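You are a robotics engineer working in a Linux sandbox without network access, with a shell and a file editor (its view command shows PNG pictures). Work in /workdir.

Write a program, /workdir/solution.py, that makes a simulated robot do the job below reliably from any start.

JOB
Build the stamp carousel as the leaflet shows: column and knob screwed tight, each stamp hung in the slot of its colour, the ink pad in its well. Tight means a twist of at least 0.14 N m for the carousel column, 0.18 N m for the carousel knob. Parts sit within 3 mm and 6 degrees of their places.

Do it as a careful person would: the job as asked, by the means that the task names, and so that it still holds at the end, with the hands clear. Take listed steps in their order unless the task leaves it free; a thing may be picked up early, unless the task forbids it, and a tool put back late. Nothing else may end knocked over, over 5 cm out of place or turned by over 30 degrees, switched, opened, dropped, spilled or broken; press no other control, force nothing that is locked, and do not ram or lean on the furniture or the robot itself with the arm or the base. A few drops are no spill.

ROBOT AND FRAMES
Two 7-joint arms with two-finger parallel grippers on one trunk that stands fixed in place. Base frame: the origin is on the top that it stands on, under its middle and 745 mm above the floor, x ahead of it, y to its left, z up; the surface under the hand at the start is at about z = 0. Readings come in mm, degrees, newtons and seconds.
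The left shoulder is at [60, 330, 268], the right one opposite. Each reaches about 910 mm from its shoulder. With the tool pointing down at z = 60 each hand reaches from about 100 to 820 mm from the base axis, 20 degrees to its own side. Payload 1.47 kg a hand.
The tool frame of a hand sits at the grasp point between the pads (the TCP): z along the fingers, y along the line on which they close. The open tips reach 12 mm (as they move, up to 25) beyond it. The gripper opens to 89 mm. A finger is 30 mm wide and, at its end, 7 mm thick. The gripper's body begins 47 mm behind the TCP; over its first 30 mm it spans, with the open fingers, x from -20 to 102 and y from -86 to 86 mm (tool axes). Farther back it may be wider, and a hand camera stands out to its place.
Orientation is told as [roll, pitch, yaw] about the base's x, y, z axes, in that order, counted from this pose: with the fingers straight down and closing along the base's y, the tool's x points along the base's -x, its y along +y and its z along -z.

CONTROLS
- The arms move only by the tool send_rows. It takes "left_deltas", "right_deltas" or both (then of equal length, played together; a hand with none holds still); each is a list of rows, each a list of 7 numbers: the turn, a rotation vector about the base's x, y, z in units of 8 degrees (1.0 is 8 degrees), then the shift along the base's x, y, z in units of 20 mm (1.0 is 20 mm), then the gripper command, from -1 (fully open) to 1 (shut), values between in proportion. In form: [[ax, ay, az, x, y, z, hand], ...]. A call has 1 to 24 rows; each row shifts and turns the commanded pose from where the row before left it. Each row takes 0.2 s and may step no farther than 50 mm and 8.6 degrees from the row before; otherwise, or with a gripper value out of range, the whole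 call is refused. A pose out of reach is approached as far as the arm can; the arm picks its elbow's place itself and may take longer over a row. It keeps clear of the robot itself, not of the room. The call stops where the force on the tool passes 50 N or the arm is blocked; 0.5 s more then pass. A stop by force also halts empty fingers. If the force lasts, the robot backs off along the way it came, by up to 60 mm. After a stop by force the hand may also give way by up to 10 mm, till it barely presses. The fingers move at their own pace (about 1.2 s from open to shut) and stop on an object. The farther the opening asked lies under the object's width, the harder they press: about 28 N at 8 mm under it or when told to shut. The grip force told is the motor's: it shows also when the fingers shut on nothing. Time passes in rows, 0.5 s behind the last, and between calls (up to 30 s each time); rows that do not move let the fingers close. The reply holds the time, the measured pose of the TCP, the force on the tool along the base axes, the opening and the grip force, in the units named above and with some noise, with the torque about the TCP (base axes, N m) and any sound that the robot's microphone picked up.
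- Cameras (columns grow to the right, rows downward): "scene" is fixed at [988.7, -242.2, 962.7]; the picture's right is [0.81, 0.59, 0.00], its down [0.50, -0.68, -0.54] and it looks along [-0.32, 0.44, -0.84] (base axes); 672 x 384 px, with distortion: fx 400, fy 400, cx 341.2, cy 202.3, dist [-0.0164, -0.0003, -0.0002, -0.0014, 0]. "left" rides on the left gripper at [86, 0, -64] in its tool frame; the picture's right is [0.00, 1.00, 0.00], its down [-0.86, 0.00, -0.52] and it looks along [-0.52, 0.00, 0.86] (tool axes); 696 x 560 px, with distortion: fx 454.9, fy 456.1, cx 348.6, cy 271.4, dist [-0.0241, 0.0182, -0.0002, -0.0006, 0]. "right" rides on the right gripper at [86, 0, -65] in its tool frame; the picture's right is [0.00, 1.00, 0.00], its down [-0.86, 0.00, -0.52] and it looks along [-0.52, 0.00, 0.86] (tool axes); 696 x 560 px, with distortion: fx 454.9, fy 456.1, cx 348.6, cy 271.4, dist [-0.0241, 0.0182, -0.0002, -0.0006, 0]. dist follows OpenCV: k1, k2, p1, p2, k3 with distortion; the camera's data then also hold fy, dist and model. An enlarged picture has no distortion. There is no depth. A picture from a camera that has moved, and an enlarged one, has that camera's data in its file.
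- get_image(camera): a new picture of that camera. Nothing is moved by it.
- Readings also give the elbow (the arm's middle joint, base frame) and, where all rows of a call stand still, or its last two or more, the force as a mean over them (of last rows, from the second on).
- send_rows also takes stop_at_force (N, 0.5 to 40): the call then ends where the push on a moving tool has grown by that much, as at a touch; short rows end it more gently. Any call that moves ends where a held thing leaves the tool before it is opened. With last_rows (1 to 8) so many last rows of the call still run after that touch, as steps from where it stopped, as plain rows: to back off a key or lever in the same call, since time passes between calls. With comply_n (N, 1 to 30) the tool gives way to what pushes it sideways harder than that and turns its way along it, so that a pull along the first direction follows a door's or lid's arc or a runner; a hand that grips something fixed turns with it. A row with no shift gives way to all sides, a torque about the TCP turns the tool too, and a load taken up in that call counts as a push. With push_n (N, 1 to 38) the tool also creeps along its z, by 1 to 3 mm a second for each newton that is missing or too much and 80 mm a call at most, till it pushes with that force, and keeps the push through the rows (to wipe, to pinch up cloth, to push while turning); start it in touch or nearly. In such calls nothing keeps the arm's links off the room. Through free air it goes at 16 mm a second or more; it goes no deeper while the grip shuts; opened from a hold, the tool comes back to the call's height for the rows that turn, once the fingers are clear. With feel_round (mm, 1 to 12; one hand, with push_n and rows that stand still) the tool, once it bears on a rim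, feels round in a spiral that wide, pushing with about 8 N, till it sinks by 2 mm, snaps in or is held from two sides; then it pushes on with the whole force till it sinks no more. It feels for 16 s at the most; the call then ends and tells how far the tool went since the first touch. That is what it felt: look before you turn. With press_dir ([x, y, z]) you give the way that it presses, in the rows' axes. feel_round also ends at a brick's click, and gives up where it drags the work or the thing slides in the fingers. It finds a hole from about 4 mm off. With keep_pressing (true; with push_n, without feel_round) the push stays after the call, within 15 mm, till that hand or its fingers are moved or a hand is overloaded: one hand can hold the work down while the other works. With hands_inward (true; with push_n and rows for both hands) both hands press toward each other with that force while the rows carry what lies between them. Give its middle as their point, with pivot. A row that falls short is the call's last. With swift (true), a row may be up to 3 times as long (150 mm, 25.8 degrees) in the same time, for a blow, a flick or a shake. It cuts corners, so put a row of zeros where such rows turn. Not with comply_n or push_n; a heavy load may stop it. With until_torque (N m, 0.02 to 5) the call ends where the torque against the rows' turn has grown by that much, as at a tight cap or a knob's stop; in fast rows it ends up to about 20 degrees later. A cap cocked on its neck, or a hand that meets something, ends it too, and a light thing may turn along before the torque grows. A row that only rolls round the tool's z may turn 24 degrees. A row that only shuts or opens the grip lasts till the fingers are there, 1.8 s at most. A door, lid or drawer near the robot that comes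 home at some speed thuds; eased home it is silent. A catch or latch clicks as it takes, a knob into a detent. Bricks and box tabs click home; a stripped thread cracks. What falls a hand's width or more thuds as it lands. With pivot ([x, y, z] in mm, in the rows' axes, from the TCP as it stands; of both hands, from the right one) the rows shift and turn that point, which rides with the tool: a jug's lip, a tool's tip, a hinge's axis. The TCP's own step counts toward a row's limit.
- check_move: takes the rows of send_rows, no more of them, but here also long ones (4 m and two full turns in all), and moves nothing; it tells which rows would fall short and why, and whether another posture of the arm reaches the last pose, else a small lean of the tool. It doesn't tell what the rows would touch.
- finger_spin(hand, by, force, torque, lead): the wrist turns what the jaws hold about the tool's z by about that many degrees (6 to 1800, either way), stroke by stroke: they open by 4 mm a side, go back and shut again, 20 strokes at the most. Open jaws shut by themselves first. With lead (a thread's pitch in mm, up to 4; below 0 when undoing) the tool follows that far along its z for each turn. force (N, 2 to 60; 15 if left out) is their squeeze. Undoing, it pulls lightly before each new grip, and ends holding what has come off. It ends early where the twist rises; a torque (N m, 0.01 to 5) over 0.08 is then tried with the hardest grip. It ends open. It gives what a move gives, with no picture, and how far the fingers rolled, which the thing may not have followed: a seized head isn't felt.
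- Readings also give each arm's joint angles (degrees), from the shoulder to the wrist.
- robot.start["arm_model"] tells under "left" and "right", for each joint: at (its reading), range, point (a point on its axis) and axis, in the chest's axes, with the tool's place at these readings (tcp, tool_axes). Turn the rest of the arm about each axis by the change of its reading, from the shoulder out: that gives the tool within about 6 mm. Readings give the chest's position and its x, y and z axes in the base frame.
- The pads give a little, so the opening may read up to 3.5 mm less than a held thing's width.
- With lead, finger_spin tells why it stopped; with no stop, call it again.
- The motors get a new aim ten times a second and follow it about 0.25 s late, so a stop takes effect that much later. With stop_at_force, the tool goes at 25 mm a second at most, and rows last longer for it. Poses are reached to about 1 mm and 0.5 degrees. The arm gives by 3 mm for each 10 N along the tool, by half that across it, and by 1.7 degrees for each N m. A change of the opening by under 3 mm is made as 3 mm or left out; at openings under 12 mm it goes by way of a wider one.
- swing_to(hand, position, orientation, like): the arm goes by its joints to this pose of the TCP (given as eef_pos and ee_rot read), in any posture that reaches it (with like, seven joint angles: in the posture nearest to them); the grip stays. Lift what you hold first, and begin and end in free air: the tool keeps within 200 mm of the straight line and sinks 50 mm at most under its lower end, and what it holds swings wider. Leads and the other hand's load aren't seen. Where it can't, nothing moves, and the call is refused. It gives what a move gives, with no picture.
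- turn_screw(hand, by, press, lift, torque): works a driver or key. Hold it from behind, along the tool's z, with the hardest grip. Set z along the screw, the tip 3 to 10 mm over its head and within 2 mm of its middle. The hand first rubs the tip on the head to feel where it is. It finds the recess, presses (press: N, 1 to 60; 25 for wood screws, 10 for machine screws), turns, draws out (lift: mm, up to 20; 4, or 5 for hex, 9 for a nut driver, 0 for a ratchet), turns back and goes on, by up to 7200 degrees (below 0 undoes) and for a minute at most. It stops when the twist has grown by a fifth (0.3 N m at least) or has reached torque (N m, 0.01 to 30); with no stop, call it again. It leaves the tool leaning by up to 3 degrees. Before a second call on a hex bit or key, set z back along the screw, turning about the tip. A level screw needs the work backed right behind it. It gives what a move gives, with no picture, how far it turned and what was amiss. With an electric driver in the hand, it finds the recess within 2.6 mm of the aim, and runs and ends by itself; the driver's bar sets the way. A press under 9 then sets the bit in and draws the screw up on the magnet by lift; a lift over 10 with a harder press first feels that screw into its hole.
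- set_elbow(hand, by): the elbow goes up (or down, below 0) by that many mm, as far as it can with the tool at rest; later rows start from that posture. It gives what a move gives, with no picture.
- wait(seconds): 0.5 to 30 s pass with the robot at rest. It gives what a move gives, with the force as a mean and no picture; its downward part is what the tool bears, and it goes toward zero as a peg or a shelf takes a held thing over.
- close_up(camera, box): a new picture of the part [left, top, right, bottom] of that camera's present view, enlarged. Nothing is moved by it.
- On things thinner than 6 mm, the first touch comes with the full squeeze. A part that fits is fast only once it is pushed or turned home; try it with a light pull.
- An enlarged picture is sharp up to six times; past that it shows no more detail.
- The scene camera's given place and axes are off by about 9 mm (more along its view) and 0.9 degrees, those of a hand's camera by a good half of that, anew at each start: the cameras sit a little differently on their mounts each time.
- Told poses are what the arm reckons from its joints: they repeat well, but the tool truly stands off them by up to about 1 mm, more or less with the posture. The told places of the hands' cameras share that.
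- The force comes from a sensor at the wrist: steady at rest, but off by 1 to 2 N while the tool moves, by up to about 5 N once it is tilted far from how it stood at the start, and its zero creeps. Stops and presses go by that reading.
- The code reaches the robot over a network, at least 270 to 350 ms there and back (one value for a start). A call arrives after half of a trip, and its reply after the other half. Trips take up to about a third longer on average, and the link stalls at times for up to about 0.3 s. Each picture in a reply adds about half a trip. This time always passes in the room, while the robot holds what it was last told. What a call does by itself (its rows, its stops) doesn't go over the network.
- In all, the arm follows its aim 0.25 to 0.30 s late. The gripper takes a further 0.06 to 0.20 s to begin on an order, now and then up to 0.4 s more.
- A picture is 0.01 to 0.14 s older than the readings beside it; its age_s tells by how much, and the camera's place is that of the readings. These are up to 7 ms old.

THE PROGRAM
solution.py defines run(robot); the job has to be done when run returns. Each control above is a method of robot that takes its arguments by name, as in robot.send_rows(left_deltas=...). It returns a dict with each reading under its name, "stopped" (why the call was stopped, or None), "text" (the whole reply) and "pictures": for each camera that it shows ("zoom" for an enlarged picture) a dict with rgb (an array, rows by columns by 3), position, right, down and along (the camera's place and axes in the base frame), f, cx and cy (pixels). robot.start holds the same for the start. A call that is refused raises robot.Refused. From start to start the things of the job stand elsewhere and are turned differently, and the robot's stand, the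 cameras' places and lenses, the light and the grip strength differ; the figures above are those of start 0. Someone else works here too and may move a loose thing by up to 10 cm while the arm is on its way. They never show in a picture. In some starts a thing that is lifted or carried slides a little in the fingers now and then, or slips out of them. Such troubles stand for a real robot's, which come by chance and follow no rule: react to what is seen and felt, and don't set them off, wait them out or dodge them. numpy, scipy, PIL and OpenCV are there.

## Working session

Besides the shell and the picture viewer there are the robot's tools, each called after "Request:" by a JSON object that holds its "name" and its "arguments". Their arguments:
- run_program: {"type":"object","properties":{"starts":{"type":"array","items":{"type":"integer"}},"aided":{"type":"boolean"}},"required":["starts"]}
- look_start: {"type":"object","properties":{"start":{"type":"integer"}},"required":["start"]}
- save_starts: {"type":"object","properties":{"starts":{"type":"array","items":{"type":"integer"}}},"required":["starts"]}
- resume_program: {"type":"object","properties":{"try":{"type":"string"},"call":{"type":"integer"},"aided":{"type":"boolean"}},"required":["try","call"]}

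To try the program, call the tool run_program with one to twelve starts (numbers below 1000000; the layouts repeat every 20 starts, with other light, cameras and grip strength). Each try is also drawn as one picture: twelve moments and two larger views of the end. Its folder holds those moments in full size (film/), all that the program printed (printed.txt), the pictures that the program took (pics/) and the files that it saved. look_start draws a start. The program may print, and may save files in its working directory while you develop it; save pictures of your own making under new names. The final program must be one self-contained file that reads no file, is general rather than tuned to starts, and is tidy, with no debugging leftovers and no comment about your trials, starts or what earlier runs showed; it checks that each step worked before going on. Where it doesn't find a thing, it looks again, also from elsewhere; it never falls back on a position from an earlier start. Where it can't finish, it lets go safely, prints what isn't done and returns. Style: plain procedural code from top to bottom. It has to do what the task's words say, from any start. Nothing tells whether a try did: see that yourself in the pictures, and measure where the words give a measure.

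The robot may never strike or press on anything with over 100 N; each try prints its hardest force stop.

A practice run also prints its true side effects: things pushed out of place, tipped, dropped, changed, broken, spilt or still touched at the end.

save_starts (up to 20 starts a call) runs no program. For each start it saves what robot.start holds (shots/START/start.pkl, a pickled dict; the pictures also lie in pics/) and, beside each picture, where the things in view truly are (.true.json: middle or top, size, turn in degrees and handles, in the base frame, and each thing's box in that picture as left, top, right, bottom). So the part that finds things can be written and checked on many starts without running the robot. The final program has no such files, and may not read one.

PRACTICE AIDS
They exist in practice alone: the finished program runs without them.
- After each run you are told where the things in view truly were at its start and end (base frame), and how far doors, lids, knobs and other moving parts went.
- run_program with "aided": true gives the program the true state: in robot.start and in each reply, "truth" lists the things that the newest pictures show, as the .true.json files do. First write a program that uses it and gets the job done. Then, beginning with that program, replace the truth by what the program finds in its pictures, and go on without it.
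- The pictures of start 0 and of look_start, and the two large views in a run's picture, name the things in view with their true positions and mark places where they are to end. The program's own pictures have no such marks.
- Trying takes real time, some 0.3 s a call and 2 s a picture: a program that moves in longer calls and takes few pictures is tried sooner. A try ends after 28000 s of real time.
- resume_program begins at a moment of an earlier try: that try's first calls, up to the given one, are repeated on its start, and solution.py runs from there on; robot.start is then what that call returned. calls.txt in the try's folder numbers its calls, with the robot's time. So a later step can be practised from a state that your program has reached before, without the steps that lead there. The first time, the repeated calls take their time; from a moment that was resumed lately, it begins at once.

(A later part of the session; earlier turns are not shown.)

```bash
cd /workdir && ls && wc -l dev/p?.py
```

```text
bak033
bak035
build.sh
calls.py
chk.py
chk2.py
dev
ed.py
lg.sh
mont.py
pic.py
pic2.py
pics
runs
shots
sm.sh
snap.py
solution.py
start0
tr.py
v
  301 dev/p1.py
  251 dev/p2.py
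  352 dev/p3.py
  145 dev/p4.py
  396 dev/p5.py
  433 dev/p6.py
  131 dev/p9.py
 2009 total
```

```bash
cd /workdir && cat dev/p5.py
```

```text
# ---------------------------------------------------------------- looking round

LOOKOUTS = [("left", (540, 340, 330), -90), ("left", (550, 500, 320), 90), ("left", (540, 700, 320), -90),
            ("left", (560, 0, 300), -90), ("right", (540, -260, 300), 90), ("left", (540, 160, 330), 90),
            ("left", (600, 540, 300), 180), ("right", (620, -120, 300), 180), ("left", (620, 260, 300), 180)]


def look_from(hand, pos, yaw):
    if not state["held"]:
        state["jaws"][hand] = FULL_OPENING
    travel(hand, np.array(pos, float), tool_rot(yaw))
    return look(hand)


def viewpoint(hand, point, roll, height, side=0.0):
    """A position and yaw from which the hand's camera, at this roll of the wrist, sees a point."""
    yaw = bearing(point - SHOULDER[hand]) - 180.0 + roll
    pos = point + tool_rot(yaw) @ [0.4 * (height + 64.0) - 86.0, side, -height]
    return drawn_in(hand, pos, 0.0, 630.0 - 0.6 * max(pos[2] - 220.0, 0.0)), yaw


def hand_for(point):
    return min(SHOULDER, key=lambda hand: np.linalg.norm(point - SHOULDER[hand]) - 100.0 * (hand == "left"))


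def locate(name):
    """Looks for a thing whose place is not sure: round where it last was, then all over the table."""
    if name in things and name not in state["doubtful"]:
        return things[name]
    state["doubtful"].add(name)
    lookouts, views = LOOKOUTS, []
    if name in things:
        last = middle_of(things[name])
        near = [(hand_for(last), *viewpoint(hand_for(last), last, roll, 280.0)) for roll in (70.0, -70.0)]
        lookouts = near + sorted(LOOKOUTS, key=lambda lookout: np.linalg.norm(lookout[1] - last))
    for lookout in lookouts:
        views.append(look_from(*lookout))
        review(views[-1])
        if name not in state["doubtful"] or not find([name], views[-3:], least=0.5):
            return things[name]
    if find([name], views, least=0.33):
        raise Trouble(f"the {name} is nowhere to be seen")
    return things[name]


def calibrate(hand, name, stations):
    """Learns how the hand's camera sits on its mount, from views all round a thing."""
    for _ in range(3):
        thing = locate(name)
        views = [look_from(hand, *viewpoint(hand, middle_of(thing), *station)) for station in stations]
        for start in (thing, moved(thing, turned=UP * 180.0, about=middle_of(thing)))[:1 + (name == "base")]:
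            fitted, match = fit_flat(start, views, (20, 12, 8, 4, 2, 1), 20.0, calibrate=hand)
            note("calibrated", hand, fitted, match, state["mount"][hand], against_truth(fitted))  #DBG
            if match > 0.77:
                accept(fitted)
                return views
            state["mount"][hand] = np.zeros(6)
        state["doubtful"].add(name)
    raise Trouble(f"the {hand} camera's views of the {name} do not agree")


def survey():
    """Calibrates both cameras, finds the parts and maps the table."""
    for hand in SHOULDER:
        shift(hand, UP * max(320.0 - tool_pose(hand)[0][2], 0.0))
    views = [look_from(*LOOKOUTS[0])]
    find(["base"], views)
    views += calibrate("left", "base", [(140, 270, 60), (47, 190, 60), (-46, 270, -60), (-139, 190, -60)])
    views += [look_from(*lookout) for lookout in LOOKOUTS[1:4]]
    find_leaflet(views)
    find(["wheel"], views[-1:])
    views += calibrate("right", "wheel", [(-110, 230), (0, 170), (110, 230)])
    views.append(look_from(*LOOKOUTS[4]))
    missing = find([name for name in ("pad", *STAMPS, *STACK) if name not in things], views[5:] + views[1:5:2])
    for lookout in LOOKOUTS[5:]:
        if missing:
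            views.append(look_from(*lookout))
            missing = find(missing, views[-1:], least=0.5)
    state["ground"][:] = 0.0
    for view in views:
        map_ground(view)


# ---------------------------------------------------------------- gripping

# Where a part can be held: (from height, to height, width, how far the fingertips go past the middle).
END_TO_END = {"sleeve": (3, 13, 16, 6), "knob": (11, 21, 31.6, 8), "stamp": (25, 35, 59.5, 8)}
HOLDS = {"column": [(55, 95, 11.6, 13), (20, 48, 21.6, 8)], "ring": [(0, 8, 30, 3)], "wheel": [(6, 28, 24, 8)],
         "sleeve": [(0, 16, 20, 5), END_TO_END["sleeve"]], "dish": [(0, 14, 58, 4)],
         "knob": [(20, 31, 27.4, 8.5), (0, 20, 13.2, 7), END_TO_END["knob"]],
         "stamp": [(38, 59, 22, 7.5), (3, 13, 27.8, 5), END_TO_END["stamp"]],
         "pad": [(0, 20, 77, -2), (0, 20, 51, -2)]}
HOVER, LIFT, SPARE = 90.0, 75.0, 14.0  # spare: how much wider than a part the fingers are opened


def overlap(thing, hold, pos, rot):
    """How much of the line along which the pads would touch the thing lies on them."""
    low, high, width, _ = hold
    line = (thing["pos"] + np.arange(low + 0.5, high)[:, None] * thing["rot"][:, 2] - pos) @ rot
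    return int(((np.abs(line[:, 0]) < 13.0) & (line[:, 2] < tip_length(width) - 2.0)).sum())


def surroundings(thing):
    """The obstacles round a thing, what the fingertips must stay above, and the table's roughness."""
    under = [name for name in things if name == "base" and lowest(thing) > BASE_TOP - 5.0]
    maps = obstacles(without=[thing["name"], *under])
    own_tops = tops_of([] if thing["kind"] == "pad" else [thing])
    return maps, np.maximum(np.maximum(maps[..., 0] - 0.8, own_tops), lowest(thing)), roughness()


def closing_lines(thing, hold):
    """The directions along which the fingers can close on a thing for this hold."""
    axis = thing["rot"][:, 2]
    if thing["kind"] == "pad":
        line = thing["rot"][:, int(hold[2] > 60.0)]
    elif hold in END_TO_END.values():
        line = axis
    elif abs(axis[2]) > 0.85:
        return [unit(heading(angle) - (heading(angle) @ axis) * axis) for angle in range(0, 360, 15)]
    else:
        line = unit(np.cross(axis, UP))
    return [line, -line]


def grasp_pose(thing, hold, closing, lean):
    """The tool's pose that closes on a thing along about this direction, leaning about it."""
    (low, high, width, depth), axis = hold, thing["rot"][:, 2]
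    across = max(closing_lines(thing, hold), key=lambda line: line @ closing)
    if abs(axis[2]) > 0.85:
        down = -axis * np.sign(axis[2])
    else:
        down, depth = -UP, max(depth, 8.0 if width < 40.0 else 3.0)
    along = turn(across * lean) @ unit(down - (down @ across) * across)
    return (on_axis(thing, (low + high) / 2) + along * (depth - tip_length(width)),
            np.column_stack([np.cross(across, along), across, along]))


def as_held(thing, hand, hold, pos, rot):
    """The thing in the tool's frame; of a plain tube, the end that faces the hand counts as its top."""
    if thing["kind"] in ("ring", "sleeve") and thing["rot"][:, 2] @ rot[:, 2] > 0.0:
        thing = moved(thing, turned=thing["rot"][:, 0] * 180.0, about=middle_of(thing))
    return dict(relative(thing, pos, rot), hand=hand, hold=hold, tries=0)


def make_grasp(thing, hand, hold, closing, lean, around):
    """A grasp, shifted and raised until the fingertips are clear, with its cost."""
    (pos, rot), (maps, floor, rough), width = grasp_pose(thing, hold, closing, lean), around, hold[2]
    along, opening = rot[:, 2], min(width + SPARE, FULL_OPENING)
    fingers = np.vstack([pos + along * (tip_length(width) - tip_length(gap)) + hand_points(round(gap))[0] @ rot.T
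                         for gap in (width + 10.0, opening)])
    slides = (0.0, 7.0, -7.0) + (12.0, -12.0) * bool(60.0 < tilt_of(thing) < 120.0)
    offsets = [aside + UP * max((floor[cells(fingers + aside)] + 1.0 - fingers[:, 2]).max(), 0.0)
               for aside in np.outer(slides, unit(flat(rot[:, 0])))]
    offset = min(offsets, key=lambda by: np.linalg.norm(by) + 10.0 * (overlap(thing, hold, pos + by, rot) < 4))
    pos, fingers = pos + offset, fingers + offset
    low_tips = fingers[fingers[:, 2] < lowest(thing) + 12.0]
    contact = overlap(thing, hold, pos, rot)
    across, _, ahead = corners_of(relative(thing, pos, rot)).T
    pokes_palm = ((ahead < -42.0) & (np.abs(across) < 62.0)).any()
    cost = IMPOSSIBLE if contact < 4 or pokes_palm else pose_cost(
        hand, [pos, pos - along * HOVER / 3, pos - along * HOVER, pos + UP * LIFT], rot, opening, maps)
    cost += (0.3 * max(7 - contact, 0) + 2.0 * HOLDS[thing["kind"]].index(hold) + 0.04 * abs(lean)
             + 4.0 * abs(rot[2, 1]) + 60.0 * rough[cells(low_tips)].max(initial=0.0)
             + 3.0 * sum(np.linalg.norm(turn_vector(rot @ failed.T)) % 180.0 < 35.0
                         for failed in state["failed"].get(thing["name"], [])))
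    return {"hand": hand, "hold": hold, "lean": lean, "pos": pos, "rot": rot, "cost": cost,
            "held": as_held(thing, hand, hold, pos, rot)}


def grasps(thing, hands, holds, leans):
    """The possible grasps of a thing, the easiest first."""
    around = surroundings(thing)
    hands = [hand for hand in hands if np.linalg.norm(flat(thing["pos"] - SHOULDER[hand])) < 860.0]
    found = [make_grasp(thing, hand, hold, closing, lean, around) for hold in holds for hand in hands
             for closing in closing_lines(thing, hold) if abs(closing[2]) < 0.6 for lean in leans]
    return sorted((grasp for grasp in found if grasp["cost"] < IMPOSSIBLE), key=lambda grasp: grasp["cost"])


def size_of(thing):
    return np.linalg.norm(corners_of(thing) - middle_of(thing), axis=1).max()


def approach(grasp):
    """Hovers before a grasp and looks; returns it corrected, or None if the thing is not as thought."""
    hand, name = grasp["hand"], grasp["held"]["name"]
    before = things[name]
    state["jaws"][hand] = min(grasp["hold"][2] + SPARE, FULL_OPENING)
    travel(hand, grasp["pos"] - grasp["rot"][:, 2] * HOVER, grasp["rot"])
    wide = look(hand)
    review(wide)
    thing = things[name]
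    if np.linalg.norm(middle_of(thing) - middle_of(before)) > 15.0:
        return None
    close = [look(hand, middle_of(thing), size_of(thing) + 10.0)]
    thing, score = polish(thing, close, (3, 1.5, 0.7), enough=0.65)
    if score < SURE_SCORES.get(thing["kind"], 0.7):
        rival = best_pose(name, [wide], all_rests(name))[0] or thing
        thing, score = max((thing, score), polish(rival, close, (3, 1.5, 0.7), enough=0.65), key=by_score)
    note("seen", thing, score, "was", before, against_truth(thing))  #DBG
    if score < 0.42:
        state["doubtful"].add(name)
        if find([name], [wide], least=0.5) or np.linalg.norm(things[name]["pos"] - before["pos"]) < 10.0:
            distrust(before)
        return None
    accept(thing)
    if angle_between(thing["rot"][:, 2], before["rot"][:, 2]) > 20.0:
        return None
    better = make_grasp(thing, hand, grasp["hold"], grasp["rot"][:, 1], grasp["lean"], surroundings(thing))
    return better if better["cost"] < grasp["cost"] + 4.0 else None


def close_in(hand, pos, rot, way=45.0):
    """Moves along the fingers into a pose, feeling the last of the way; returns how far it fell short."""
    move(hand, pos - rot[:, 2] * way, rot)
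    short = feel_along(hand, rot[:, 2] * way, force=5.0, step=4.0)
    if short:
        shift(hand, -rot[:, 2] * 2.0)
    return short


def grip(grasp):
    """Takes the thing with this grasp, and checks that it is between the fingers."""
    hand, hold, name = grasp["hand"], grasp["hold"], grasp["held"]["name"]
    deeper = 3.0 * min(len(state["failed"].get(name, [])), 2)  # a part that was missed may lie lower than it looks
    short = close_in(hand, grasp["pos"] + grasp["rot"][:, 2] * deeper, grasp["rot"])
    reached = overlap(things[name], hold, *tool_pose(hand)) >= 3
    if not reached or not -4.5 < set_jaws(hand, 0.0) - hold[2] < 2.5:
        note("missed", short, reached, reading(hand, "opening"))  #DBG
        state["failed"].setdefault(name, []).append(grasp["rot"])
        set_jaws(hand, hold[2] + SPARE)
        shift(hand, -grasp["rot"][:, 2] * (HOVER - short))
        raise Trouble(f"the fingers did not get hold of the {name}")
    note("gripped", name, short, reading(hand, "opening"), reading(hand, "grip_force"))  #DBG
    state["held"] = as_held(things[name], hand, hold, *tool_pose(hand))
    del things[name]


def held_thing():
    """The held part where it now is; it must still be between the fingers."""
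    held = state["held"]
    if reading(held["hand"], "opening") < held["hold"][2] - 5.0:
        raise Trouble(f"the {held['name']} slipped out of the fingers")
    return in_room(held, *tool_pose(held["hand"]))


def measure_held(view, blockers=()):
    """Measures how the part now sits in the fingers, as it may have slid or swung there."""
    thing, (pos, rot) = held_thing(), view["tool"]
    pinched, length = on_axis(thing, np.mean(thing["hold"][:2])), 2.0 * size_of(thing)
    changes = [(slide, swung) for slide in (0, 4, 8, 13, 18, 24) for swung in (0, 7, -7, 14, -14, 24, -24)
               if slide < length / 3.0] + [(0, 180)] * (thing["kind"] == "knob")
    best = (thing, 0.0)
    for slide, swung in sorted(changes, key=lambda change: change[0] + min(abs(change[1]), 20) / 2.0):
        start = moved(moved(thing, -UP * slide), turned=rot[:, 1] * swung, about=pinched)
        fitted, match = fit(start, [view], (3, 1.5, 0.6), (3, 1, 2), (1, 5, 3), rot, blockers)
        best = max(best, (fitted, match - 0.002 * np.linalg.norm(middle_of(fitted) - middle_of(thing))), key=by_score)
        if best[1] > 0.85:
            break
    note("held", relative(best[0], pos, rot), best[1], "was", state["held"], against_truth(best[0]))  #DBG
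    if best[1] < 0.4:
        raise Trouble(f"the {thing['name']} is not seen in the fingers")
    state["held"] = relative(best[0], pos, rot)


def let_go(spare=SPARE):
    thing = held_thing()
    set_jaws(thing["hand"], thing["hold"][2] + spare)
    state["held"] = None
    state["failed"].pop(thing["name"], None)
    things[thing["name"]] = new_thing(thing["name"], thing["pos"], thing["rot"])
    shift(thing["hand"], UP * 20.0, 7.0)
    shift(thing["hand"], UP * (LIFT - 20.0))


# ---------------------------------------------------------------- setting things down

def levelled(up, yaw):
    """The tool's orientation at this yaw in which a direction of its own frame points up."""
    return turn(UP * yaw) @ turn(swing(TOOL_DOWN @ up, UP)) @ TOOL_DOWN


def free_spots(hand, radius, maps, origin):
    """Clear and even spots on the table that the left hand reaches well, as (cost, point)."""
    taken = (maps[..., 0] > 0.0).astype(np.float32)
    reach = {side: np.linalg.norm(GRID - SHOULDER[side][:2], axis=-1) for side in SHOULDER}
    cost = (300.0 * cv2.dilate(roughness(), disc(radius + 8.0)) + 300.0 * cv2.blur(roughness(), (int(radius) + 1,) * 2)
            + 0.015 * np.maximum(np.abs(reach["left"] - 520.0) - 50.0, 0.0) + 4.0 * cv2.blur(taken, (70, 70))
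            + 0.003 * np.linalg.norm(GRID - origin[:2], axis=-1)
            + IMPOSSIBLE * (cv2.dilate(taken, disc(radius + 4.0)) + (reach["left"] > 670.0) + (reach[hand] > 690.0)))
    for point in state["bad spots"]:
        cost += 10.0 * (np.linalg.norm(GRID - point[:2], axis=-1) < 40.0)
    spots = []
    while len(spots) < 8 and cost.min() < IMPOSSIBLE:
        point = GRID.reshape(-1, 2)[cost.argmin()]
        spots.append((float(cost.min()), np.array([*point, 0.0])))
        cost[np.linalg.norm(GRID - point, axis=-1) < 35.0] = IMPOSSIBLE
    return spots


def resting_pose(held, rot, spot):
    """Where the tool stands when the held part touches the table at a spot, and the part there."""
    thing = in_room(held, np.zeros(3), rot)
    pos = spot - flat(middle_of(thing)) - UP * lowest(thing)
    return pos, moved(thing, pos)


def resting_way(held):
    """How the held part is best set down: which direction of the tool's frame points up, and the cost.

    It may rest upright, on its side or head down; a flat one may also be left aslant, to settle by itself.
    """
    axis = held["rot"][:, 2]
    hinge, slant = unit(swing(axis, -UP)), angle_between(axis, -UP) - 40.0
    ways = [(0.0, axis), (60.0, -axis)]
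    if held["kind"] not in ("ring", "wheel") and held["hold"] != HOLDS["pad"][1]:
        ways.append((12.0, turn(hinge * 90.0) @ axis))
    if held["kind"] in ("ring", "dish", "pad") and 10.0 < slant < 42.0:
        ways.append((0.12 * slant, turn(hinge * slant) @ axis))
    best = (None, IMPOSSIBLE)
    for cost, up in ways:
        rot, lean = levelled(up, 0.0), angle_between(up, -UP)
        tips = (resting_pose(held, rot, np.zeros(3))[0] + hand_points(round(held["hold"][2]))[0] @ rot.T)[:, 2].min()
        if lean < 63.0 and tips > -8.0:
            cost += 0.04 * lean + 0.4 * max(lean - 50.0, 0.0) + 0.4 * max(1.0 - tips, 0.0)
            best = min(best, (up, cost), key=by_score)
    return best


def raising_cost(thing, maps):
    """How hard it will be to grip a lying part so that the left hand can stand it up."""
    hold, across = HOLDS[thing["kind"]][0], np.cross(thing["rot"][:, 2], UP)
    poses = [grasp_pose(thing, hold, sign * across, sign * -45.0) for sign in (1, -1)]
    return min(pose_cost("left", [pos + UP * 8.0, pos - rot[:, 2] * HOVER], rot, hold[2] + SPARE, maps)
               for pos, rot in poses)


def plan_rest(held, origin, maps):
    """The best spot, not far from the origin, and turn of the tool for setting the held part down."""
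    (up, way_cost), hand = resting_way(held), held["hand"]
    opening, best = min(held["hold"][2] + SPARE, FULL_OPENING), {"cost": IMPOSSIBLE}
    if way_cost >= IMPOSSIBLE:
        return best
    radius = np.linalg.norm(corners_of(resting_pose(held, levelled(up, 0.0), np.zeros(3))[1])[:, :2], axis=1).max()
    for spot_cost, spot in free_spots(hand, radius, maps, origin):
        for yaw in range(0, 360, 20):
            rot = levelled(up, yaw)
            pos, thing = resting_pose(held, rot, spot)
            cost = way_cost + spot_cost + pose_cost(hand, [pos, pos + UP * (BOARD_TOP + LIFT)], rot, opening, maps)
            if cost < best["cost"] and 45.0 < tilt_of(thing) < 135.0:
                cost += raising_cost(thing, maps)
            if cost < best["cost"]:
                best = {"cost": cost, "rot": rot, "spot": spot, "thing": thing}
    return best


def set_down():
    """Sets the held part down gently on a free spot."""
    hand = state["held"]["hand"]
    for _ in range(4):
        plan = plan_rest(state["held"], held_thing()["pos"], obstacles())
        if plan["cost"] >= IMPOSSIBLE:
            break
        note("rest", plan["thing"], plan["cost"], yaw_and_lean(plan["rot"]))  #DBG
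        travel(hand, resting_pose(state["held"], plan["rot"], plan["spot"])[0] + UP * (BOARD_TOP + LIFT), plan["rot"])
        planned = held_thing()
        measure_held(look(hand, middle_of(planned), size_of(planned) + 12.0))
        rot = turn(swing(held_thing()["rot"][:, 2], plan["thing"]["rot"][:, 2])) @ plan["rot"]
        if np.linalg.norm(turn_vector(rot @ plan["rot"].T)) > 8.0:
            continue
        move(hand, resting_pose(state["held"], rot, plan["spot"])[0] + UP * 34.0, rot)
        touched = feel_along(hand, -UP * 60.0, enough=BOARD_TOP + 28.0)
        note("touch", touched, held_thing(), reading(hand, "wrist_force"))  #DBG
        if touched and lowest(held_thing()) < BOARD_TOP + 9.0:
            state["tried"].discard(planned["name"])
            if 8.0 < tilt_of(held_thing()) < 60.0:
                state["doubtful"].add(planned["name"])
            return let_go()
        state["bad spots"].append(plan["spot"])
        shift(hand, UP * LIFT)
    raise Trouble(f"there is no place to set the {state['held']['name']} down")


def plan_relay(thing):
    """The grasp, of either hand, that best brings a part nearer or nearer to upright."""
    options = grasps(thing, SHOULDER, HOLDS[thing["kind"]], (0, -15, 15, -25, 25, -35, 35, -45, 45, -55, 55))
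    options = [(grasp, grasp["cost"] + resting_way(grasp["held"])[1]) for grasp in options]
    maps, tried, best = obstacles(without=[thing["name"]]), set(), (None, IMPOSSIBLE)
    for grasp, least_cost in sorted(options, key=by_score):
        key = (grasp["hand"], grasp["hold"], *np.round(grasp["held"]["rot"][:, 2], 1))
        if key not in tried and len(tried) < 12 and least_cost < best[1] - 3.0:
            tried.add(key)
            rest = plan_rest(grasp["held"], thing["pos"], maps)
            best = min(best, (grasp, grasp["cost"] + rest["cost"]), key=by_score)
    return best[0]
```

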